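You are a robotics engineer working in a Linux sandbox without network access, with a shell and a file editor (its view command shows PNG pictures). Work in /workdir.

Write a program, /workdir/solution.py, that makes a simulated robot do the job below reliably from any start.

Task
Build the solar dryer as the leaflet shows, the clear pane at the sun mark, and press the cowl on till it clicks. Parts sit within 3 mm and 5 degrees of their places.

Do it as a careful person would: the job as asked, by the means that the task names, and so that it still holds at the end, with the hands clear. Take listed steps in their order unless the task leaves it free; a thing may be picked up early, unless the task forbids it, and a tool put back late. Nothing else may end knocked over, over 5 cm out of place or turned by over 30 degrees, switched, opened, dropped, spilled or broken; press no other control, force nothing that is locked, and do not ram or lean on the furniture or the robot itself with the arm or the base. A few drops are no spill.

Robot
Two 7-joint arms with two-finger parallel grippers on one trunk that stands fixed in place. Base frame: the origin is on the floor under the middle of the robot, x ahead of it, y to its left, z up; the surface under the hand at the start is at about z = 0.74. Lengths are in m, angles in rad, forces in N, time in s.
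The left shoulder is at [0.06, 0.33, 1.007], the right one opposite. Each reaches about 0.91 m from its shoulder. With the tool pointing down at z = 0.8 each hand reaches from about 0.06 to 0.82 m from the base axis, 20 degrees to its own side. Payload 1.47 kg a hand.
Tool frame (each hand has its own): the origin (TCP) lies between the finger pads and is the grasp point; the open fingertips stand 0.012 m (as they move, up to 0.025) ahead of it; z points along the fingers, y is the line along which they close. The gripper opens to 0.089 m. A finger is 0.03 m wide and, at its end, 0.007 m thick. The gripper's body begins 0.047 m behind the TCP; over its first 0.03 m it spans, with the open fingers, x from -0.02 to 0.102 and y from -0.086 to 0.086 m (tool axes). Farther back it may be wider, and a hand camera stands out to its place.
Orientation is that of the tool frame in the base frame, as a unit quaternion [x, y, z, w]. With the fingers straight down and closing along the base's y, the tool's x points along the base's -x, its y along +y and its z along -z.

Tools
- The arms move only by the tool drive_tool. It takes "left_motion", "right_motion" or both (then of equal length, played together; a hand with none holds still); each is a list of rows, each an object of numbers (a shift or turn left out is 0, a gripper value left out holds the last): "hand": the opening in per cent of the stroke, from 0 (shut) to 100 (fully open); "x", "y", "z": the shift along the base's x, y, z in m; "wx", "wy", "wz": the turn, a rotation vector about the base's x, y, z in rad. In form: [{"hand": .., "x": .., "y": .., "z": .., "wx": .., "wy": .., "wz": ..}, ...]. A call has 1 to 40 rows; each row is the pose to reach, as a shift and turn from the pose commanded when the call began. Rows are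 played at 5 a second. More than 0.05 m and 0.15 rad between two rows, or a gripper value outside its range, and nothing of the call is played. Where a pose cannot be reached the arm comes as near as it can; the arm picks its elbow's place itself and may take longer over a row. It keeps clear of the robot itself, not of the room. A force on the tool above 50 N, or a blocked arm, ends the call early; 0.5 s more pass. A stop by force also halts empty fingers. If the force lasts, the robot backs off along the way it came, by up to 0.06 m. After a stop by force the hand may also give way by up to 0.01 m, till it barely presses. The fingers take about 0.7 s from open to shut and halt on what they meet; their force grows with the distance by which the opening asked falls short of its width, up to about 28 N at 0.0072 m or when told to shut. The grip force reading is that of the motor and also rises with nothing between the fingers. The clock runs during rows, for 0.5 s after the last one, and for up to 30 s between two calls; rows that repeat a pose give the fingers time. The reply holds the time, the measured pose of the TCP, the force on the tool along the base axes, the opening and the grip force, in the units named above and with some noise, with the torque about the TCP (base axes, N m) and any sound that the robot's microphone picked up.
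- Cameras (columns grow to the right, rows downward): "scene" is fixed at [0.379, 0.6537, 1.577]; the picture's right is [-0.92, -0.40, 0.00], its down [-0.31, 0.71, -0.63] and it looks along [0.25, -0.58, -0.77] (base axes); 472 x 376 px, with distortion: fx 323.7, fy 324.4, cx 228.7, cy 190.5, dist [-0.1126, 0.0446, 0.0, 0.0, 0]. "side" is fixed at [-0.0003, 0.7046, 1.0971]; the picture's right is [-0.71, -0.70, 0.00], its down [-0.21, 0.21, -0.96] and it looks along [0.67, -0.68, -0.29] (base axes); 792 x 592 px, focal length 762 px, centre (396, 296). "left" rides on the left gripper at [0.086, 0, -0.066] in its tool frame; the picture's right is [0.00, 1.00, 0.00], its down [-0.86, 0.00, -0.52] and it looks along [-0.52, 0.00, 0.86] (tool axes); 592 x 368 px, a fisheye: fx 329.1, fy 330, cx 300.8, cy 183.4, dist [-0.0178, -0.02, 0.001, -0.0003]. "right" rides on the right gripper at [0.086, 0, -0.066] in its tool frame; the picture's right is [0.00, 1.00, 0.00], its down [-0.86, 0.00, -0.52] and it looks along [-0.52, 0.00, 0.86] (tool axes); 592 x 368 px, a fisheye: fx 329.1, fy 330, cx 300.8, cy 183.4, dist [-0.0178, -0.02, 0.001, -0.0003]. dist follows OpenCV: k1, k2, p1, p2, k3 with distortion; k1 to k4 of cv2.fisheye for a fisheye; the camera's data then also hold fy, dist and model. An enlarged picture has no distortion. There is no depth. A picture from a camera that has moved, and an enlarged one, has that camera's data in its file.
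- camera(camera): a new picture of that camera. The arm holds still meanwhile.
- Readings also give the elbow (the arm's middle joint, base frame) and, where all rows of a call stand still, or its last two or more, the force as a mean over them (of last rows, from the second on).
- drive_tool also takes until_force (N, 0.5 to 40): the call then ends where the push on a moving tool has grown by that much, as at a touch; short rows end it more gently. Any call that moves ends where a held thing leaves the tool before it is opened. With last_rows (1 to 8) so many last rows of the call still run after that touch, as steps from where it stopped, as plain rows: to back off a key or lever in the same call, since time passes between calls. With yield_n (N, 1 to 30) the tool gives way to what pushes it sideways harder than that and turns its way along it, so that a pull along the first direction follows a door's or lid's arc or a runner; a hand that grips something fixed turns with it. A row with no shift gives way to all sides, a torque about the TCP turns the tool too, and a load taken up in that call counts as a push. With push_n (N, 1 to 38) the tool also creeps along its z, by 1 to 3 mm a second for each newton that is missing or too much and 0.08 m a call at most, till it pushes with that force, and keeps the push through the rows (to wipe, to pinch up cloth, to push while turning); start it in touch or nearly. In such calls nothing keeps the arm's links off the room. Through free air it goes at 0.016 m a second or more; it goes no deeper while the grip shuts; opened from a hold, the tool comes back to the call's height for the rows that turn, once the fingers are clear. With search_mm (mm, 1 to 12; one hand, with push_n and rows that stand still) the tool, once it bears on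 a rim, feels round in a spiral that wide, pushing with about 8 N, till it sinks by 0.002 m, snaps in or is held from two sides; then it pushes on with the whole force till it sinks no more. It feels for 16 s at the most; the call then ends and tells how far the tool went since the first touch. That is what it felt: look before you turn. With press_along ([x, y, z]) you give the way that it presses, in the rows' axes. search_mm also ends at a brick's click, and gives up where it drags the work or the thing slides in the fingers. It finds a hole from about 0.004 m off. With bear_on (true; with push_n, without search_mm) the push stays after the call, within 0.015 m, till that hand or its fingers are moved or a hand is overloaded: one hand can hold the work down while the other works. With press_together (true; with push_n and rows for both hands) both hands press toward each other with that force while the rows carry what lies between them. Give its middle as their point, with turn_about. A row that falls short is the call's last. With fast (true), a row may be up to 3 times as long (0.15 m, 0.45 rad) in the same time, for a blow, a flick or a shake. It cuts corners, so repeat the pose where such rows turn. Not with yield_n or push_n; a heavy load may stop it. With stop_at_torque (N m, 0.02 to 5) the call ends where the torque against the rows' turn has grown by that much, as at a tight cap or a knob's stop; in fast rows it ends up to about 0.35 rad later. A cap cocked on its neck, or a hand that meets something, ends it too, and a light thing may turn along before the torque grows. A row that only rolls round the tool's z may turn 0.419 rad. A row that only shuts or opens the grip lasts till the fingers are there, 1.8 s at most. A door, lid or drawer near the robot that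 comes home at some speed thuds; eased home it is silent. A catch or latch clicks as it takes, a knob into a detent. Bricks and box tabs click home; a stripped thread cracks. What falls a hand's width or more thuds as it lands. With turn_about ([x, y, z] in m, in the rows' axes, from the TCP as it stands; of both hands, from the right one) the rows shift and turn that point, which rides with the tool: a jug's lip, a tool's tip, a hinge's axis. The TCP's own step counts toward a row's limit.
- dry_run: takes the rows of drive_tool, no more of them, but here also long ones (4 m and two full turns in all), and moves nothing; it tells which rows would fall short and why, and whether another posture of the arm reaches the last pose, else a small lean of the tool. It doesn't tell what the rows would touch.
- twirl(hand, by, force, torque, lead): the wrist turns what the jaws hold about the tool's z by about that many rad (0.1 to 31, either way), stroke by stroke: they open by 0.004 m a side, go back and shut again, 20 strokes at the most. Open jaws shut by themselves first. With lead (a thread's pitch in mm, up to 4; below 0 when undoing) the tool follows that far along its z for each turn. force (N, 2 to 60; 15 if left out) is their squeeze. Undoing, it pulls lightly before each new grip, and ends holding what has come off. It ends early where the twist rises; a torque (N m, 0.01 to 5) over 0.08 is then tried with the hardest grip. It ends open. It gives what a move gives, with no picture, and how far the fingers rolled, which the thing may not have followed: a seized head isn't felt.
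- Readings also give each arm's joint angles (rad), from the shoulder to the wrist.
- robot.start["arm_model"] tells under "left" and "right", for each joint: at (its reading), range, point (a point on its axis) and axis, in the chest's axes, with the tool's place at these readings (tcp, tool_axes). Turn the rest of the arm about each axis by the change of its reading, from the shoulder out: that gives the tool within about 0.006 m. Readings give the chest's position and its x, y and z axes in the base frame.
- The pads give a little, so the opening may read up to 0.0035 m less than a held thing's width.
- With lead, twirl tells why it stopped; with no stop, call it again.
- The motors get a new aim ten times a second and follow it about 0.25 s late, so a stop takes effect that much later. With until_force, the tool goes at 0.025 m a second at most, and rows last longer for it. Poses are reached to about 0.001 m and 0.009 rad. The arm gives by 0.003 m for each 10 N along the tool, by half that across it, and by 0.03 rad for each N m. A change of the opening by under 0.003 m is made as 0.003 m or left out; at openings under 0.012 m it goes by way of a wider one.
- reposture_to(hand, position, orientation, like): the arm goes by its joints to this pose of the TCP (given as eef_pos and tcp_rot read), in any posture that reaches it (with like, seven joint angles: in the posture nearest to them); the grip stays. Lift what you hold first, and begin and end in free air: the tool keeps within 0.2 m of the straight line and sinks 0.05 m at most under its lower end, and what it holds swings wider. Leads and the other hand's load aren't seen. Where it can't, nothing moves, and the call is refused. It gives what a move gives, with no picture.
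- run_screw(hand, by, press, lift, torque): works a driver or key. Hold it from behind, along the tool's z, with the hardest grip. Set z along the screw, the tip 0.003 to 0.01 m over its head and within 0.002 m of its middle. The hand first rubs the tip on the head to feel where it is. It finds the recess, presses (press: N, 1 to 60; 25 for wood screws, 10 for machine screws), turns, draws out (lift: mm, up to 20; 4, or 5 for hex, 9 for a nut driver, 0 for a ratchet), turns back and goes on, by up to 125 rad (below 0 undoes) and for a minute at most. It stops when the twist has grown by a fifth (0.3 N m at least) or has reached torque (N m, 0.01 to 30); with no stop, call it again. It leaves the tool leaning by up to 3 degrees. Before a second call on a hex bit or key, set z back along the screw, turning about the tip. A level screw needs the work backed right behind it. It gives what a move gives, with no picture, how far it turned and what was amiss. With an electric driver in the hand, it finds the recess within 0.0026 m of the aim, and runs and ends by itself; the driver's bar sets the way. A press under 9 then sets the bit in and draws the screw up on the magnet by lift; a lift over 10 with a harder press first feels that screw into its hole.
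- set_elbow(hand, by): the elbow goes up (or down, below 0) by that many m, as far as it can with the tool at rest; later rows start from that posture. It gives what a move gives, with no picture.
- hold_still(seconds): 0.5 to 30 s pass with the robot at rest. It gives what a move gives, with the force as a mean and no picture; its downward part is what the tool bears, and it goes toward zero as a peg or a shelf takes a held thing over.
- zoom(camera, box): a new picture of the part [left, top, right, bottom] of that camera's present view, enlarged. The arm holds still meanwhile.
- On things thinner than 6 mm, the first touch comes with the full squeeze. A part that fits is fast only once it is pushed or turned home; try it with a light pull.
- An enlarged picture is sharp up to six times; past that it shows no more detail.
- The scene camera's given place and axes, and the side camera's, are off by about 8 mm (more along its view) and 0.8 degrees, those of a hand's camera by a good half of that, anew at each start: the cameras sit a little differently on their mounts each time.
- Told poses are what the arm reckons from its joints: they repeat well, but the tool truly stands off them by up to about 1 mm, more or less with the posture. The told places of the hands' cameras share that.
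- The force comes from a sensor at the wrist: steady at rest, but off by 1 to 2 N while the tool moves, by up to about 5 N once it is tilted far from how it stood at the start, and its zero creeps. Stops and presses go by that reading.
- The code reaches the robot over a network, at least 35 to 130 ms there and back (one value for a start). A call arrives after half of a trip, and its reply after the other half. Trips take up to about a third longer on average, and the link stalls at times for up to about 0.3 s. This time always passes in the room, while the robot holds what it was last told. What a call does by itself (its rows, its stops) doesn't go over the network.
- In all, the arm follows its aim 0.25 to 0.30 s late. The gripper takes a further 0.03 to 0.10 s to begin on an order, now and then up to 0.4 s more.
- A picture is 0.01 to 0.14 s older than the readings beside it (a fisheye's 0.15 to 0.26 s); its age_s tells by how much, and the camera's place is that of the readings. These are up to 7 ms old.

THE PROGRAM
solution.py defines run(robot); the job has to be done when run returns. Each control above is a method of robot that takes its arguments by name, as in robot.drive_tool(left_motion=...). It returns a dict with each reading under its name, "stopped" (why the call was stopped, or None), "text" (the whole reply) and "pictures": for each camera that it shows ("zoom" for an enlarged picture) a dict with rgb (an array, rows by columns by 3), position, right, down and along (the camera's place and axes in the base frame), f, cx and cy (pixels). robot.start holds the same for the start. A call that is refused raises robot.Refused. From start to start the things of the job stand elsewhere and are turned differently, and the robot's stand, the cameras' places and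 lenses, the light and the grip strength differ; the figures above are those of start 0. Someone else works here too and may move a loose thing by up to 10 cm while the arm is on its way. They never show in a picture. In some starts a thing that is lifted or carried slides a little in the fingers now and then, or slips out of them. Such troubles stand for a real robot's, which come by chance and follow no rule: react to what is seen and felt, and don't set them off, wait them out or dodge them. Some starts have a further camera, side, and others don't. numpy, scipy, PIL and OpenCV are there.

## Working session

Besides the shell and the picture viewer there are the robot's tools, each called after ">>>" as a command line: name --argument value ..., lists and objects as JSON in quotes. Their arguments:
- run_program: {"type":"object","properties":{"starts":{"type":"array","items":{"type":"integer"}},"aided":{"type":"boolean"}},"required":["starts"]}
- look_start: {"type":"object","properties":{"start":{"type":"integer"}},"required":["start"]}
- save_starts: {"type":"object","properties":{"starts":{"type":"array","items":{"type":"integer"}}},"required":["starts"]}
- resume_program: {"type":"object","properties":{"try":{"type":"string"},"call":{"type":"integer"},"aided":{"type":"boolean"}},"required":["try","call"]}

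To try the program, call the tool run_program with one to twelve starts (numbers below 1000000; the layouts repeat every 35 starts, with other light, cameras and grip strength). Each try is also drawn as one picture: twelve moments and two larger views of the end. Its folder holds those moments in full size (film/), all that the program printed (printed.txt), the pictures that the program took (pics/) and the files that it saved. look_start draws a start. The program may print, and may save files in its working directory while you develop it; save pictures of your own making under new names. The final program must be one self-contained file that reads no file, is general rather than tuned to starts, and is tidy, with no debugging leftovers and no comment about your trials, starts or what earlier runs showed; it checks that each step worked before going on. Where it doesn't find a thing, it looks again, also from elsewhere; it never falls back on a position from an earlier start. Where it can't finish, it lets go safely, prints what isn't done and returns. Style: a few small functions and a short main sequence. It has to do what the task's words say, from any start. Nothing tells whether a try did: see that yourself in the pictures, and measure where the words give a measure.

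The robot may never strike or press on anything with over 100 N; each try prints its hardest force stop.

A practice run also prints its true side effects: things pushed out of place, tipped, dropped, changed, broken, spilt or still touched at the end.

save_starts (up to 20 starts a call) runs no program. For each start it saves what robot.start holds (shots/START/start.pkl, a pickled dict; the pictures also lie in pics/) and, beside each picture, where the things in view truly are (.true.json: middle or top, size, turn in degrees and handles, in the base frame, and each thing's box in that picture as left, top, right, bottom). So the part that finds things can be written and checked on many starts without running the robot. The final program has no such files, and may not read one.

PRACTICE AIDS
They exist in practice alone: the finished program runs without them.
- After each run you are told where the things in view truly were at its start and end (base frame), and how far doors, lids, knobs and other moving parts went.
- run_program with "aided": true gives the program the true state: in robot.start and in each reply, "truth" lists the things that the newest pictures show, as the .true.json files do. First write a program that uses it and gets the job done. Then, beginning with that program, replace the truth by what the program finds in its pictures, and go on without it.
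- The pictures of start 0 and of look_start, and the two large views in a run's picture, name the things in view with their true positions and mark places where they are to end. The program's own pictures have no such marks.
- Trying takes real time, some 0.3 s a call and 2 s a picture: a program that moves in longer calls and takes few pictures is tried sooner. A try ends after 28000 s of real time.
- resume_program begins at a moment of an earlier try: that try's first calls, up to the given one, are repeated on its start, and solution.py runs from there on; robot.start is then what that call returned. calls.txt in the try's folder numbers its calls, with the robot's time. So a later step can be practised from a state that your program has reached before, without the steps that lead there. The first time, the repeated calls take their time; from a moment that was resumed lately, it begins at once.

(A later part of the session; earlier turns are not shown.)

```bash
cd /workdir && ls -la . src dev && wc -l src/*.py && cat src/1_core.py src/2_parts.py
```

```text
.:
total 140
drwxr-xr-x  8 agent agent   4096 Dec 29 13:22 .
drwxr-xr-x 22 root  root    4096 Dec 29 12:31 ..
drwxr-xr-x  5 agent agent   4096 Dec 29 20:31 dev
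drwxr-xr-x  2 agent agent   4096 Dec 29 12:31 pics
drwxr-xr-x 63 agent agent   4096 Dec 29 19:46 runs
drwxr-xr-x 22 agent agent   4096 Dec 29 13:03 shots
-rw-r--r--  1 agent agent 101119 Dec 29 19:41 solution.py
drwxr-xr-x  2 agent agent   4096 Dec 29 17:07 src
drwxr-xr-x  3 agent agent   4096 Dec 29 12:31 start0

dev:
total 15264
drwxr-xr-x 5 agent agent    4096 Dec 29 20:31 .
drwxr-xr-x 8 agent agent    4096 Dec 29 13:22 ..
-rw-r--r-- 1 agent agent   30554 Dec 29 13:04 all.txt
-rwxr-xr-x 1 agent agent     296 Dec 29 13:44 build.sh
-rw-r--r-- 1 agent agent    1051 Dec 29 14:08 c.py
-rw-r--r-- 1 agent agent    1078 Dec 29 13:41 cal0.py
-rw-r--r-- 1 agent agent     928 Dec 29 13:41 cal1.py
-rw-r--r-- 1 agent agent    6843 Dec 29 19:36 debug.py
-rw-r--r-- 1 agent agent     445 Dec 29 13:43 ed.py
-rw-r--r-- 1 agent agent    1269 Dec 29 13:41 exp_collect.py
-rw-r--r-- 1 agent agent    2698 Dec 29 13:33 eyes.pkl
-rw-r--r-- 1 agent agent     256 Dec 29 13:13 fix_base.npy
-rw-r--r-- 1 agent agent     256 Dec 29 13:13 fix_rbase.npy
-rw-r--r-- 1 agent agent     713 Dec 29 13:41 kin.py
-rwxr-xr-x 1 agent agent     276 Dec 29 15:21 l.sh
-rw-r--r-- 1 agent agent 2450914 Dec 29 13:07 l0.png
-rw-r--r-- 1 agent agent 2426105 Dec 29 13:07 l1.png
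-rw-r--r-- 1 agent agent 1076542 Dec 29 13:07 l2.png
-rw-r--r-- 1 agent agent    1238 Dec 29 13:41 leaf.py
-rw-r--r-- 1 agent agent    3296 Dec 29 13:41 lib0.py
-rw-r--r-- 1 agent agent    1069 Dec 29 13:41 m.py
-rw-r--r-- 1 agent agent  622448 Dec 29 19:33 m2.png
-rw-r--r-- 1 agent agent    1645 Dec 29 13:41 meas1.py
-rw-r--r-- 1 agent agent     758 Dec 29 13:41 meas2.py
-rw-r--r-- 1 agent agent     770 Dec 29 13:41 mont.py
-rw-r--r-- 1 agent agent    2393 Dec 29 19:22 o1.txt
-rw-r--r-- 1 agent agent    2271 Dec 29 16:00 o2.txt
-rw-r--r-- 1 agent agent    8257 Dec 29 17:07 off.py
-rw-r--r-- 1 agent agent     443 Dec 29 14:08 p.py
-rw-r--r-- 1 agent agent     719 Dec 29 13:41 r5.py
-rw-r--r-- 1 agent agent 2456992 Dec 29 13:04 scenes0.png
-rw-r--r-- 1 agent agent 2467896 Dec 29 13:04 scenes1.png
drwxr-xr-x 2 agent agent    4096 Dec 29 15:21 src_ctx3
drwxr-xr-x 2 agent agent    4096 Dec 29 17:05 src_ctx4
drwxr-xr-x 2 agent agent    4096 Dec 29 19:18 src_ctx5
-rw-r--r-- 1 agent agent    1186 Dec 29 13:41 t1.py
-rw-r--r-- 1 agent agent    1754 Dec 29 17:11 t10.py
-rw-r--r-- 1 agent agent    1595 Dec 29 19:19 t11.py
-rw-r--r-- 1 agent agent    1423 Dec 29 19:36 t12.py
-rw-r--r-- 1 agent agent    1023 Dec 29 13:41 t2.py
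-rw-r--r-- 1 agent agent    1284 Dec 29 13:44 t3.py
-rw-r--r-- 1 agent agent     639 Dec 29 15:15 t4.py
-rw-r--r-- 1 agent agent    2806 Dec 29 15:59 t5.py
-rw-r--r-- 1 agent agent     411 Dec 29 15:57 t6.py
-rw-r--r-- 1 agent agent     433 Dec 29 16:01 t7.py
-rw-r--r-- 1 agent agent     201 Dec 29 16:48 t8.py
-rw-r--r-- 1 agent agent     670 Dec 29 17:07 t9.py
-rw-r--r-- 1 agent agent     777 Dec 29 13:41 tab.py
-rw-r--r-- 1 agent agent     239 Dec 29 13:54 v.py
-rw-r--r-- 1 agent agent 2513333 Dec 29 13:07 v0.png
-rw-r--r-- 1 agent agent 1380906 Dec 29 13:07 v1.png
-rw-r--r-- 1 agent agent    3750 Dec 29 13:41 vis0.py

src:
total 128
drwxr-xr-x 2 agent agent  4096 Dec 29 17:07 .
drwxr-xr-x 8 agent agent  4096 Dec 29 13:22 ..
-rw-r--r-- 1 agent agent  4234 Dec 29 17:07 1_core.py
-rw-r--r-- 1 agent agent 12733 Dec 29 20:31 2_parts.py
-rw-r--r-- 1 agent agent  6447 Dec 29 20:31 3_vision.py
-rw-r--r-- 1 agent agent  6002 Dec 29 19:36 4_search.py
-rw-r--r-- 1 agent agent  8643 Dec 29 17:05 5_arm.py
-rw-r--r-- 1 agent agent  8340 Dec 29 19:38 6_bench.py
-rw-r--r-- 1 agent agent  8268 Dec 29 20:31 6_fallen.py
-rw-r--r-- 1 agent agent 14488 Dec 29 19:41 7_plan.py
-rw-r--r-- 1 agent agent 25439 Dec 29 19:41 8_steps.py
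  143 src/1_core.py
  258 src/2_parts.py
  122 src/3_vision.py
  108 src/4_search.py
  184 src/5_arm.py
  183 src/6_bench.py
  139 src/6_fallen.py
  267 src/7_plan.py
  570 src/8_steps.py
 1974 total
"""Builds the solar dryer in the order of its leaflet, guided by the two hand cameras and by touch."""
import contextlib
import functools
import itertools
import time
from types import SimpleNamespace

import cv2
import numpy as np
from scipy.ndimage import map_coordinates
from scipy.optimize import least_squares
from scipy.spatial import ConvexHull
from scipy.spatial.transform import Rotation

TABLE = 0.74
MM = 0.001
STROKE = 0.089
UP = np.array([0.0, 0.0, 1.0])


class Trouble(Exception):
    """A step did not work."""


# ---------------------------------------------------------------- poses (4 x 4 matrices)

def pose(p=(0, 0, 0), w=(0, 0, 0)):
    T = np.eye(4)
    T[:3, :3] = cv2.Rodrigues(np.array(w, float))[0]
    T[:3, 3] = p
    return T


def flat(x=0.0, y=0.0, z=0.0, yaw=0.0):
    return pose((x, y, z), (0, 0, np.radians(yaw)))


def tool(p, heading, tilt):
    """Fingers down, tilted toward the heading (degrees), with the camera on the upper side."""
    return flat(*p, heading) @ pose(w=(0, -np.radians(tilt), 0)) @ np.diag([1.0, -1, -1, 1])


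def shifted(T, d):
    return pose(d) @ T


def raised(T, by):
    return shifted(T, UP * by)


def backed(T, by):
    """A tool pose taken back from a grip: as steeply upward as the fingers can slide off."""
    way = UP - T[:3, 1] * T[2, 1]
    return shifted(T, by * way / np.linalg.norm(way))


def inv(T):
    return np.linalg.inv(T)


def apply(T, points):
    return np.asarray(points, float) @ T[:3, :3].T + T[:3, 3]


def turn_between(A, B):
    return Rotation.from_matrix(B[:3, :3] @ A[:3, :3].T).as_rotvec()


def turned(point, degrees):
    """A turn by this rotation vector about the point."""
    return pose(point, np.radians(degrees)) @ pose(-np.array(point))


def between(A, B, part):
    T = pose(w=turn_between(A, B) * part) @ A
    T[:3, 3] = A[:3, 3] + (B[:3, 3] - A[:3, 3]) * part
    return T


def angle(A, B):
    return np.degrees(np.linalg.norm(turn_between(A, B)))


def yaw_of(T):
    return np.degrees(np.arctan2(T[1, 0], T[0, 0]))


def heading_of(T):
    """The yaw that a tool has when it is swung down the shortest way."""
    return np.degrees(np.arctan2(T[1, 0] + T[0, 1], T[0, 0] - T[1, 1]))


def lean_of(T):
    return np.degrees(np.arccos(np.clip(T[2, 2], -1, 1)))


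def distance(A, B):
    return np.linalg.norm(A[:3, 3] - B[:3, 3])


def wrapped(degrees, period=360):
    return (degrees + period / 2) % period - period / 2


# ---------------------------------------------------------------- pictures

class View:
    """A hand camera's picture, with the lens and the place that it was taken from."""

    def __init__(self, picture, arm):
        self.lens, self.arm = picture, arm
        self.image = np.asarray(picture["rgb"], np.float32)
        self.told = pose(picture["position"])
        axes = np.array([picture["right"], picture["down"], picture["along"]]).T
        self.told[:3, :3] = Rotation.from_matrix(axes).as_matrix()
        self.hands = []

    @property
    def eye(self):
        return self.told @ self.arm.eye_error

    def project(self, points, eye=None):
        eye, lens = self.eye if eye is None else eye, self.lens
        c = (points - eye[:3, 3]) @ eye[:3, :3]
        xy = c[..., :2] / np.maximum(c[..., 2:], 1e-3)
        if lens.get("model") == "fisheye":
            r = np.linalg.norm(xy, axis=-1, keepdims=True) + 1e-9
            a = np.minimum(np.arctan(r), 1.3)
            xy = xy / r * a * np.polyval([*lens["dist"][3::-1], 1], a * a)
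        return xy * [lens["f"], lens.get("fy", lens["f"])] + [lens["cx"] - 0.5, lens["cy"] - 0.5]

    def inside(self, uv, border=3):
        return ((uv > border) & (uv < np.array(self.image.shape[1::-1]) - 1 - border)).all(-1)

    def paint(self, canvas, points, value):
        """Fills what a convex body covers in the picture."""
        if apply(inv(self.eye), points)[:, 2].min() > 0.01:
            cv2.fillConvexPoly(canvas, cv2.convexHull(self.project(points).astype(np.int32)), value)

    def sample(self, uv, image=None):
        uv = uv.astype(np.float32)
        return cv2.remap(self.image if image is None else image, uv[..., 0], uv[..., 1], cv2.INTER_LINEAR,
                         borderMode=cv2.BORDER_REPLICATE)


# ---------------------------------------------------------------- shapes (given in mm, kept in m)

def span(size):
    return (-size, size) if np.isscalar(size) else size


def box(x, y, z):
    return np.array(list(itertools.product(span(x), span(y), span(z))), float)


def drum(radius, z, x=0, y=0):
    return np.vstack([ring(radius, level, x, y, 12)[:, :3] for level in z])


def line(a, b, pitch=5):
    """Points along an edge, each with the edge's direction."""
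    a, b = np.array(a, float), np.array(b, float)
    length = np.linalg.norm(b - a)
    count = int(np.clip(length / pitch, 2, 16))
    parts = (np.arange(count)[:, None] + 0.75) / (count + 0.5)
    return np.hstack([a + (b - a) * parts, np.tile((b - a) / length, (count, 1))])


def path(corners, z, pitch=5):
    return np.vstack([line((*a, z), (*b, z), pitch) for a, b in zip(corners, corners[1:])])


def outline(x, y, z):
    (x0, x1), (y0, y1) = span(x), span(y)
    return path([(x0, y0), (x1, y0), (x1, y1), (x0, y1), (x0, y0)], z)


def uprights(x, y, z):
    return np.vstack([line((a, b, z[0]), (a, b, z[1])) for a in span(x) for b in span(y)])


def wire(x, y, z):
    return np.vstack([outline(x, y, z[0]), outline(x, y, z[1]), uprights(x, y, z)])


def ring(radius, z, x=0, y=0, count=32, arc=(0, 360)):
    a = np.radians(np.linspace(*arc, count, endpoint=False))
    return np.c_[x + radius * np.cos(a), y + radius * np.sin(a), z + 0 * a, -np.sin(a), np.cos(a), 0 * a]


def patch(x, y, z, count=4):
    return np.array(list(itertools.product(np.linspace(*span(x), count), np.linspace(*span(y), count), [z])))


class Solid:
    """A convex body: its tint, the planes that bound it and points along its edges."""

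    def __init__(self, corners, tint):
        corners, self.tint = np.asarray(corners) * MM, tint
        hull = ConvexHull(corners)
        self.planes, self.area = np.unique(hull.equations.round(6), axis=0), hull.area
        pairs = {tuple(sorted(pair)) for face in hull.simplices for pair in itertools.combinations(face, 2)}
        self.points = np.unique(np.vstack([
            np.linspace(corners[a], corners[b], 2 + int(np.linalg.norm(corners[a] - corners[b]) / 0.01))
            for a, b in pairs]).round(6), axis=0)

    def heights(self, points):
        return points @ self.planes[:, :3].T + self.planes[:, 3]

    def hides(self, points, eye, grown):
        a, b = self.heights(points) - grown, self.heights(eye) - grown
        part = a / (a - b + 1e-12)
        enters, leaves = np.where(a > 0, part, 0).max(1), np.where(b > 0, part, 1).min(1)
        return (enters < leaves) & ~((a > 0) & (b > 0)).any(1)


class Shape:
    """A kind of thing: its solids (the first `clear` hide nothing), edges, round walls and patches of colour.

    It is the same in `ways` turns about its upright (0: in all); in `alike` turns only its marks tell them apart.
    The tints are those of the first solid and of the others."""

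    def __init__(self, name, solids, edges=(), drums=(), colours=(), tints=("plain",), ways=1, alike=1, marks=(),
                 clear=0):
        self.name, self.drums, self.ways, self.alike = name, np.array(drums, float) * MM, ways, alike
        self.tints, self.solids = tints, [Solid(corners, tints[-1 if k else 0]) for k, corners in enumerate(solids)]
        self.opaque, self.middle = self.solids[clear:], np.mean(solids[0], axis=0) * MM
        self.points = np.vstack([solid.points for solid in self.solids])
        self.corners = box(*zip(self.points.min(0), self.points.max(0)))
        self.height, self.radius = self.points[:, 2].max(), np.linalg.norm(self.points, axis=1).max()
        self.edges = np.vstack([np.zeros((0, 6)), *edges, *marks]) * [MM, MM, MM, 1, 1, 1]
        self.colours = [(colour, points[:, :3] * MM) for colour, points in colours]
        self.marks = Shape(name, solids, marks) if marks else None

    def edges_from(self, eye):
        """The edges, with the outlines that the round walls have for this eye."""
        edges = [self.edges]
        for (radius, *heights), sign in itertools.product(self.drums, (1, -1)):
            a = np.arctan2(eye[1], eye[0]) + sign * np.arccos(min(1, radius / np.hypot(*eye[:2])))
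            edges.append(line(*[(radius * np.cos(a), radius * np.sin(a), z) for z in heights], 0.002))
        return np.vstack(edges)


CORNERS = [(-85, -65), (85, -65), (85, 65), (-85, 65)]
SUN, DIAL_HOLE = (0, -79), (60, -30)
SOCKETS = [((x - 12.55, x + 12.55), (y - 12.55, y + 12.55)) for x, y in CORNERS]
BASE = Shape(
    "base", [box(110, 90, (0, 22)), box(70, 58, (21, 22.3)), box(51, 29.6, (22, 26))],
    [wire(110, 90, (0, 22)), outline(70, 58, 22.6), *[outline(x, y, 22) for x, y in SOCKETS]],
    tints=("wood", "plain"), alike=2, marks=[ring(5.5, 22.2, *SUN, 24)],
    colours=[("wood", outline(103, 84, 22)), ("wood", outline(78, 66, 22)), ("dark", outline(63, 51, 22)),
             ("dark", patch(40, 30, 22)), ("!wood", outline(120, 100, 22))])
STONE = Shape(
    "stone", [box(45, 24, (0, 22))], [wire(44.7, 23.8, (0.8, 21.2))], ways=2,
    colours=[("speckled", patch(41, 20, 22, 5)), ("!speckled", outline(53, 32, 22))])
GROOVES = [line((x, y, 20), (x, y, 154), 12) for x, y in ((12, -2.8), (12, 2.8), (-2.8, 12), (2.8, 12))]
NOTCH = [(12, -2.8), (6, -2.8), (6, 2.8), (12, 2.8)]
POST = Shape(
    "post", [box(12, 12, (0, 154)), drum(3.6, (154, 166))],
    [path([(12, -2.8), (12, -12), (-12, -12), (-12, 12), (-2.8, 12)], 154), path([(12, 2.8), (12, 12), (2.8, 12)], 154),
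     uprights(12, 12, (0, 154)), outline(12, 12, 0), *GROOVES], [(3.9, 154, 163)],
    tints=("wood",), alike=4, marks=[path(NOTCH, 154, 1.3), path([(y, x) for x, y in NOTCH], 154, 1.3)],
    colours=[("wood", patch(7, 7, 154, 3)), ("wood", patch(7, 7, 84, 3))])
RUNNERS = (43.5, 88)
WALL = Shape(
    "runner wall", [box(58, 2, (0, 136)), *[box(51, (2, 22), (z - 7.5, z)) for z in RUNNERS],
                    *[box(51, (2, 11.7), (z, z + 8)) for z in RUNNERS]],
    [wire(58, 2, (0, 136)), *[line((-42, y, z + dz), (42, y, z + dz), 10) for z in RUNNERS
                              for y, dz in ((22, 0), (22, -7.5), (11.7, 0), (11.7, 8), (2, 8))]],
    colours=[("white", line((-52, 0, 136), (52, 0, 136)))], tints=("plain", "wood"))
PANEL = Shape(
    "black panel", [box(78, 2, (0, 136))], [wire(78, 2, (0, 136))], ways=2,
    colours=[("dark", line((-72, 0, 130), (72, 0, 130)))])
PANE = Shape(
    "clear pane", [box(78, 2, (0, 136)), box(72, 2.3, (122, 136))],
    [wire(72, 2.3, (122, 136)), wire(78, 2, (0, 136))[::2],
     *[line((x, y, 122), (x, y, 136), 1.2) for x in (-72, 72) for y in (-2.3, 2.3)],
     *[line((x, -2.3, 136), (x, 2.3, 136), 0.6) for x in (-72, 72)]], ways=2, clear=1,
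    colours=[("yellow", line((-68, 0, 130), (68, 0, 130)))], tints=("yellow",))
SIEVE = Shape(
    "sieve", [box(71.7, 56.2, (0, 3)), *[box(71.7, y, (0, 18)) for y in ((-56.2, -46.2), (46.2, 56.2))],
              *[box(x, 56.2, (0, 18)) for x in ((-71.7, -61.7), (61.7, 71.7))]],
    [wire(71.7, 56.2, (0, 18)), outline(61.7, 46.2, 18)], ways=2, tints=("plain", "wood"),
    colours=[("wood", outline(66.7, 51.2, 18)), ("grey", outline(50, 35, 18)), ("green", outline(84, 68, 18))])
ROOF = Shape(
    "roof", [box(110, 90, (0, 6)), drum(23, (6, 26))],
    [wire(110, 90, (0, 6)), ring(22.4, 26), ring(18.5, 26), *[ring(5.3, 6, x, y, 12) for x, y in CORNERS]],
    [(23, 6, 26)],
    [("red", outline(103, 83, 6)), ("red", outline(45, 45, 6)), ("!red", outline(118, 98, 6)),
     ("!red", ring(20, 26))], tints=("red", "plain"), alike=2, marks=[ring(8, 6.3, *DIAL_HOLE, 24)])
PIPE = Shape(
    "pipe", [drum(17, (0, 70))], [ring(17, 0), ring(17, 70), ring(13.5, 70)], [(17, 0, 70)], ways=0,
    colours=[*[("black", ring(11, z, count=8)) for z in (10, 40, 70)], ("green", ring(27, 70)), ("green", ring(27, 10))])
COWL = Shape(
    "cowl", [np.vstack([drum(25, (22.5, 30.5)), [0, 0, 41]]), drum(21, (0, 22.5))],
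    [ring(25, 30.5, count=64), ring(25, 22.5), ring(21, 0), ring(18, 0)], [(25, 22.5, 30.5), (21, 0, 11)], ways=0,
    colours=[("grey", ring(8, 36)), ("grey", ring(21, 31)), ("!grey", ring(31, 28))])
THERMOMETER = Shape(
    "thermometer", [np.vstack([drum(19, (28, 39.3)), drum(16.8, [41])]), drum(2.5, (0, 28))],
    [ring(16.8, 41), ring(2, 41, count=8), ring(19, 39.3), ring(19, 28.5)], [(19, 28.5, 39.3), (2.2, 4, 28), (2.2, 5, 27)],
    [("white", ring(6.5, 41)), ("!green", ring(15, 41)), ("!grey", ring(23.5, 39)), ("green", ring(28, 30))],
    alike=72, marks=[*[ring(radius, 41, arc=(-25, 210)) for radius in (10.7, 14)],
                     *[line(*[ring(r, 41, arc=(a, a))[0, :3] for r in (11, 13.7)], 0.6) for a in (-30, 50, 130, 210)]])
ROUND = (PIPE, COWL, THERMOMETER)
STAND = Shape(
    "stand", [box(105, 25, (0, 18))], [wire(105, 25, (0, 18))], tints=("wood",),
    colours=[("wood", outline(99, 19, 18)), ("green", outline(118, 38, 18))])
RACK = Shape(
    "rack", [box(54, 96, (0, 22))], [wire(54, 96, (0, 22))], tints=("wood",),
    colours=[("wood", patch(46, 88, 22, 6)), ("!wood", outline(66, 122, 22))])
STAND_SLOTS = [(POST, flat(x * MM, 0, 0.006)) for x in (-82.5, -27.5, 27.5, 82.5)]
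RACK_SLOTS = [(shape, flat(0, y * MM, 0.006, yaw) @ pose(w=(np.radians(lean), 0, 0))) for shape, y, yaw, lean in (
    (WALL, -71.3, 180, -3.5), (PANE, -24, 0, 1.4), (PANEL, 24, 0, 1.4), (WALL, 71.3, 0, -3.5))]


@functools.cache
def hand_shape(width):
    """The gripper at this opening, in its tool frame; its camera is left out of what hides things."""
    half = width / MM / 2
    tip = fingertip(width) / MM
    solids = [box((30, 110), 20, (-98, -62)), np.vstack([box(24, 52, (-46, -45)), box(38, 52, (-155, -90))]),
              box((-58, -33), 18, (-119, -80)), drum(42, (-270, -155))]
    for sign in ([1, 1, 1], [1, -1, 1]):
        solids += [box(16, (half, half + 7), (tip - 10, tip)) * sign,
                   box(16, (half, half + 14), (tip - 42, tip - 10)) * sign,
                   np.vstack([box(12, (half, half + 20), (tip - 42, tip - 38)),
                              box(12, (20, 58 + 0.65 * half), (tip - 95, tip - 64))]) * sign]
    return Shape("hand", solids, clear=1)


def fingertip(width):
    """How far the fingertips stand ahead of the TCP."""
    return np.sqrt(0.055 ** 2 - (width / 2 - 0.0085) ** 2) - 0.0288


class Thing:
    """A shape at a pose. It goes along with its carrier, if it has one."""

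    def __init__(self, shape, local=None, carrier=None):
        self.shape, self.carrier, self.local = shape, carrier, np.eye(4) if local is None else local
        self.origin = self.grip = self.width = None

    @property
    def pose(self):
        return self.carrier.pose @ self.local if self.carrier else self.local

    @pose.setter
    def pose(self, T):
        self.local = inv(self.carrier.pose) @ T if self.carrier else T

    @property
    def corners(self):
        return apply(self.pose, self.shape.corners)

    @property
    def middle(self):
        return apply(self.pose, self.shape.middle)

    @property
    def stands(self):
        """Whether it is upright on the table."""
        return lean_of(self.pose) < 3 and abs(self.pose[2, 3] - TABLE) < 0.003

    @property
    def lost(self):
        return self.pose[2, 3] < TABLE / 2

    def forget(self):
        self.carrier, self.local = None, np.eye(4)

    def attach(self, carrier):
        T, self.carrier = self.pose, carrier
        self.pose = T

    @property
    def root(self):
        return self.carrier.root if self.carrier else self

    def rides_on(self, other):
        return self is other or bool(self.carrier and self.carrier.rides_on(other))

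    def hides(self, points, eye, grown):
        back = inv(self.pose)
        points, eye = apply(back, points), apply(back, eye)
        return np.any([solid.hides(points, eye, grown) for solid in self.shape.opaque], axis=0)

    def covers(self, points, margin):
        """Which of these points lie over or under the thing."""
        xy, corners = apply(inv(self.pose), points)[..., :2], self.shape.corners[:, :2]
        return ((xy > corners[0] - margin) & (xy < corners[-1] + margin)).all(-1)

    def gap_to(self, points, far=0.05):
        """About how near the nearest of these points is, up to `far`."""
        points, corners = apply(inv(self.pose), points), self.shape.corners
        points = points[((points > corners[0] - far) & (points < corners[-1] + far)).all(1)]
        return min(solid.heights(points).max(1).min(initial=far) for solid in self.shape.solids)

    def gap(self, other):
        if self.shape.radius + other.shape.radius + 0.05 < distance(self.pose, other.pose):
            return 0.05
        return min(a.gap_to(apply(b.pose, b.shape.points)) for a, b in ((self, other), (other, self)))
```

```bash
cd /workdir && cat src/3_vision.py src/4_search.py
```

```text
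# ---------------------------------------------------------------- fitting a shape to the edges in pictures

def edges_in_sight(things, scene, eye):
    """The edge points of these things that nothing hides from the eye, and their directions."""
    edges = [(thing.pose, thing.shape.edges_from(apply(inv(thing.pose), eye))) for thing in things]
    points = np.vstack([apply(T, e[:, :3]) for T, e in edges])
    directions = np.vstack([e[:, 3:] @ T[:3, :3].T for T, e in edges])
    rays = (points - eye) / np.linalg.norm(points - eye, axis=1, keepdims=True)
    seen = np.abs((rays * directions).sum(1)) < 0.99
    for thing in {*things, *scene}:
        seen[seen] = ~thing.hides(points[seen], eye, -0.0003 if thing in things else 0.001)
    return points[seen], directions[seen]


def edge_profiles(view, things, scene, about, reach):
    """For each edge point in the picture: how it moves with a twist, and the contrast across it.

    Both are counted in pixels, or in steps of 0.4 mm where the pixels are finer than that."""
    points, directions = edges_in_sight(things, scene + view.hands, view.eye[:3, 3])
    uv = view.project(points)
    points, directions, uv = (a[view.inside(uv)] for a in (points, directions, uv))
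    if not len(uv):
        return np.zeros((0, 6)), np.zeros((0, 4 * reach + 1))
    slope = np.stack([view.project(points + 1e-5 * axis) - uv for axis in np.eye(3)], -1) / 1e-5
    along = np.einsum("nij,nj->ni", slope, directions)
    along /= np.linalg.norm(along, axis=1, keepdims=True)
    across = along[:, ::-1] * [-1, 1]
    slope = np.einsum("ni,nij->nj", across, slope)
    unit = np.maximum(1, 0.0004 * np.linalg.norm(slope, axis=1, keepdims=True))
    along, across, slope = along * unit, across * unit, slope / unit
    moves = np.hstack([slope @ about[:3, :3], np.cross(points - about[:3, 3], slope) @ about[:3, :3]])
    steps = np.arange(-2 * reach - 2, 2 * reach + 3)[None, :, None] / 2
    strip = np.mean([view.sample((uv + k * along)[:, None] + steps * across[:, None]) for k in range(-3, 4)], axis=0)
    contrast = np.linalg.norm(strip[:, 4:] - strip[:, :-4], axis=2)
    return moves, contrast / (2 * np.median(contrast) + 3)


def best_twist(moves, contrast, spread):
    """The twist within the spread that lays the most edge points on contrast."""
    random, reach = np.random.default_rng(0), contrast.shape[1] // 2
    strength = (contrast ** 2 / (contrast ** 2 + 4)).astype(np.float32)
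    leaders, rows = np.zeros((1, 6)), np.arange(len(moves))
    for scale in (1, 0.2, 0.07):
        twists = leaders[random.integers(len(leaders), size=3000)] + random.uniform(-scale, scale, (3000, 6)) * spread
        twists[0] = leaders[0]
        shifts = 2 * twists @ moves.T
        blur = 1 + 2 * int(0.1 * scale * np.abs(moves * spread).sum(1).mean())
        columns = np.clip(np.rint(shifts).astype(int) + reach, 0, 2 * reach)
        score = cv2.dilate(strength, np.ones((1, blur)))[rows, columns].mean(1)
        leaders = twists[np.argsort(0.01 * ((twists / spread) ** 2).sum(1) - score)[:12]]
    return leaders[0]


def nearest_edges(contrast):
    """The offset (pixels) of the nearest clear edge in each profile, and whether there is one."""
    offsets = (np.arange(1, contrast.shape[1] - 1) - contrast.shape[1] // 2) / 2
    before, here, after = contrast[:, :-2], contrast[:, 1:-1], contrast[:, 2:]
    peaks = np.where((here >= before) & (here > after), np.minimum(here, 6), 0)
    rows, best = np.arange(len(here)), np.argmax(peaks / (1 + (offsets / 1.5) ** 2), 1)
    a, b, c = before[rows, best], here[rows, best], after[rows, best]
    return offsets[best] + np.clip((a - c) / (a - 2 * b + c - 1e-9), -1, 1) / 4, peaks[rows, best] > 1.2


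def all_profiles(views, things, scene, about, reach):
    return [np.vstack(part) for part in zip(*[edge_profiles(view, things, scene, about, reach) for view in views])]


def agreement(views, things, scene):
    """About the share of the edge points in sight that lie on an edge in the pictures."""
    offsets, clear = nearest_edges(all_profiles(views, things, scene, np.eye(4), 4)[1])
    return (clear / (1 + offsets ** 4)).sum() / (len(clear) + 10)


def fit(views, thing, scene, spread, about=None, riders=False):
    """Moves the thing onto its edges, by up to the spread (mm, degrees) along the axes of `about`."""
    things = [thing] + [t for t in scene if riders and t is not thing and t.rides_on(thing)]
    spread = np.r_[np.array(spread[:3]) * MM, np.radians(spread[3:])] + 1e-6
    about = thing.pose if about is None else about
    first, twist = inv(about) @ thing.pose, np.zeros(6)

    def profiles(reach):
        thing.pose = about @ pose(twist[:3], twist[3:]) @ first
        return all_profiles(views, things, scene, about @ pose(twist[:3]), reach)

    widest = np.abs(profiles(1)[0] * spread).sum(1).max(initial=0)
    for scale in (1, 0.25):
        moves, contrast = profiles(int(np.clip(scale * widest, 3, 120)))
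        if len(moves) < 12:
            return 0.0
        twist += best_twist(moves, contrast, spread * scale)
    for slack in (1.5, 1.0, 0.6, 0.5, 0.5):
        moves, contrast = profiles(4)
        offsets, clear = nearest_edges(contrast)
        weighted = moves.T * clear / (1 + (offsets / slack) ** 2) ** 2
        prior = 4 / spread ** 2
        twist += np.linalg.solve(weighted @ moves + np.diag(prior), weighted @ offsets - prior * twist)
    thing.pose = about @ pose(twist[:3], twist[3:]) @ first
    return agreement(views, things, scene)


def likeliest(thing, poses, score):
    """Tries the thing at each pose, and leaves it as it was when the score was highest. Returns that score."""
    tried = []
    for T in poses:
        thing.pose = T
        tried.append((score(), thing.pose))
    best, thing.pose = max(tried, key=lambda each: each[0])
    return best


def turn_right_way(views, thing, scene):
    """Turns a thing to the way round that its marks show, if they show it clearly."""
    if not thing.shape.marks:
        return
    others = [other for other in scene if other is not thing]
    poses = [thing.pose @ flat(yaw=360 * k / thing.shape.alike) for k in range(thing.shape.alike)]
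    scores = [agreement(views, [Thing(thing.shape.marks, T)], others) for T in poses]
    margin = 0.04 if thing.shape is THERMOMETER and np.ptp(scores) > 0.15 else 0.2 * scores[0] + 0.08
    if max(scores) > scores[0] + margin:
        thing.pose = poses[np.argmax(scores)]


# ---------------------------------------------------------------- searching by colour

def ramp(x, zero, one):
    return np.clip((x - zero) / (one - zero), 0, 1)


def colour_maps(view):
    """How well each pixel fits each colour, judged against the green of the table, and whether a hand covers it."""
    logs = np.log(cv2.GaussianBlur(view.image, (0, 0), 0.7) + 4)
    soft = cv2.GaussianBlur(logs, (0, 0), 0.8)
    greenness = 2 * soft[..., 1] - soft[..., 0] - soft[..., 2]
    r, g, b = np.moveaxis(soft - np.median(soft[greenness > np.percentile(greenness, 85)], axis=0), -1, 0)
    light, r, b = (r + g + b) / 3, r - g, b - g
    grain = cv2.GaussianBlur(np.abs(logs - cv2.GaussianBlur(logs, (0, 0), 2.5)).mean(2), (0, 0), 2.5)
    green, plain = ramp(np.hypot(r, b), 0.17, 0.09), ramp(np.hypot(r - 0.18, b - 0.19), 0.18, 0.1)
    maps = dict(green=green, grey=plain * ramp(light, -0.35, -0.1), white=plain * ramp(light, 0.25, 0.6),
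                dark=plain * ramp(light, 0.0, -0.2), black=(1 - green) * ramp(light, -0.45, -0.7),
                speckled=plain * ramp(grain, 0.04, 0.09) * ramp(light, -0.5, -0.2),
                red=ramp(r, 0.55, 0.7) * ramp(b, -0.15, -0.05),
                wood=ramp(r - b, 0.15, 0.28) * ramp(r, 0.72, 0.6) * ramp(b, -0.65, -0.45),
                yellow=ramp(b, -0.35, -0.6), seen=np.ones_like(r))
    maps["plain"] = 1 - np.max([maps[colour] for colour in ("green", "red", "wood", "yellow")], axis=0)
    for hand in view.hands:
        for solid in hand.shape.opaque:
            view.paint(maps["seen"], apply(hand.pose, solid.points), 0)
    maps["seen"] = cv2.erode(maps["seen"], np.ones((9, 9)), borderValue=0)
    return maps


class Atlas:
    """Level cuts through what some pictures show of a part of the table."""
    CELL, RIM = 0.004, 44

    def __init__(self, views, x=(0.26, 1.02), y=(-0.76, 0.68)):
        self.views, self.maps, self.cuts = views, [colour_maps(view) for view in views], {}
        rim = self.RIM * self.CELL
        self.grid = np.stack(np.meshgrid(*[np.arange(a - rim, b + rim, self.CELL) for a, b in (x, y)], [TABLE],
                                         indexing="ij"), -1)[:, :, 0].astype(np.float32)

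    def samples(self, colour, height):
        level = round(height / self.CELL)
        if level not in self.cuts:
            self.cuts[level] = [view.project(self.grid + UP * level * self.CELL).astype(np.float32)
                                for view in self.views]
        return np.array([view.sample(uv, maps[colour])
                         for view, uv, maps in zip(self.views, self.cuts[level], self.maps)])

    def layer(self, colour, height):
        """The mean fit of a colour ("!" for its absence) over the pictures that see each cell at this height."""
        if colour[0] == "!":
            return 1 - self.layer(colour[1:], height)
        seen = self.samples("seen", height)
        return ((self.samples(colour, height) * seen).sum(0) + 0.025) / (seen.sum(0) + 0.05)

    def scores(self, thing, scene):
        """How well the colours of the thing and its riders fit at each cell, and the best turn there."""
        riders = [rider for rider in {thing, *scene} if rider.rides_on(thing)]
        roofs = [rider for rider in riders if rider.shape is ROOF]
        marks = [(colour, apply(inv(thing.pose) @ rider.pose, points))
                 for rider in roofs or riders for colour, points in rider.shape.colours]
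        rows, columns = np.array(self.grid.shape[:2]) - 2 * self.RIM
        yaws = np.arange(0, 180 if len(marks) == len(thing.shape.colours) else 360, 4)
        yaws = yaws[:1] if thing.shape in ROUND else yaws
        logs = np.zeros((len(yaws), rows, columns), np.float32)
        for colour, points in marks:
            layer = self.layer(colour, points[:, 2].mean())
            for total, yaw in zip(logs, yaws):
                cells = np.rint(apply(flat(yaw=yaw), points[::1 + len(points) // 33])[:, :2] / self.CELL).astype(int)
                total += np.log(sum(layer[i:i + rows, j:j + columns] for i, j in cells + self.RIM) / len(cells) + 0.02)
        return np.exp(logs.max(0) / len(marks)), yaws[logs.argmax(0)]

    def search(self, thing, scene, count):
        """The best few places for the thing that no other thing takes up, each with its score."""
        scores, yaws = self.scores(thing, scene)
        places, found = self.grid[self.RIM:-self.RIM, self.RIM:-self.RIM], []
        for other in scene:
            if not other.rides_on(thing) and not other.carrier:
                scores[other.covers(places, 0.0)] = 0
        for _ in range(count):
            cell = np.unravel_index(scores.argmax(), scores.shape)
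            found.append((scores[cell], flat(*places[cell], yaws[cell])))
            scores[np.linalg.norm(places - places[cell], axis=-1) < 0.03] = 0
        return found

    def ground(self, scene):
        """Which cells are table, and how high the strange things on them may be."""
        def bare(height):
            return (self.samples("green", height) * self.samples("seen", height)).max(0) > 0.5

        def opened(mask, size):
            return cv2.morphologyEx(mask.astype(np.uint8), cv2.MORPH_OPEN, np.ones((size, size)))

        cloth = opened(bare(0), 9)
        table = cv2.fillConvexPoly(0 * cloth, cv2.convexHull(cv2.findNonZero(cloth)), 1)
        strange = cv2.erode(table, np.ones((7, 7))) & ~bare(0)
        for thing in scene:
            strange[thing.covers(self.grid, 0.02)] = 0
        strange, heights = opened(strange, 5), np.zeros(table.shape, np.float32)
        for height in np.arange(0.02, 0.29, 0.02):
            heights[strange > 0] = height
            strange = opened(strange & ~bare(height), 3)
        return table > 0, cv2.dilate(heights, np.ones((5, 5)))

    def cells(self, points):
        index = np.rint((points[..., :2] - self.grid[0, 0, :2]) / self.CELL).astype(int)
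        return tuple(np.moveaxis(np.clip(index, 0, np.array(self.grid.shape[:2]) - 1), -1, 0))
```

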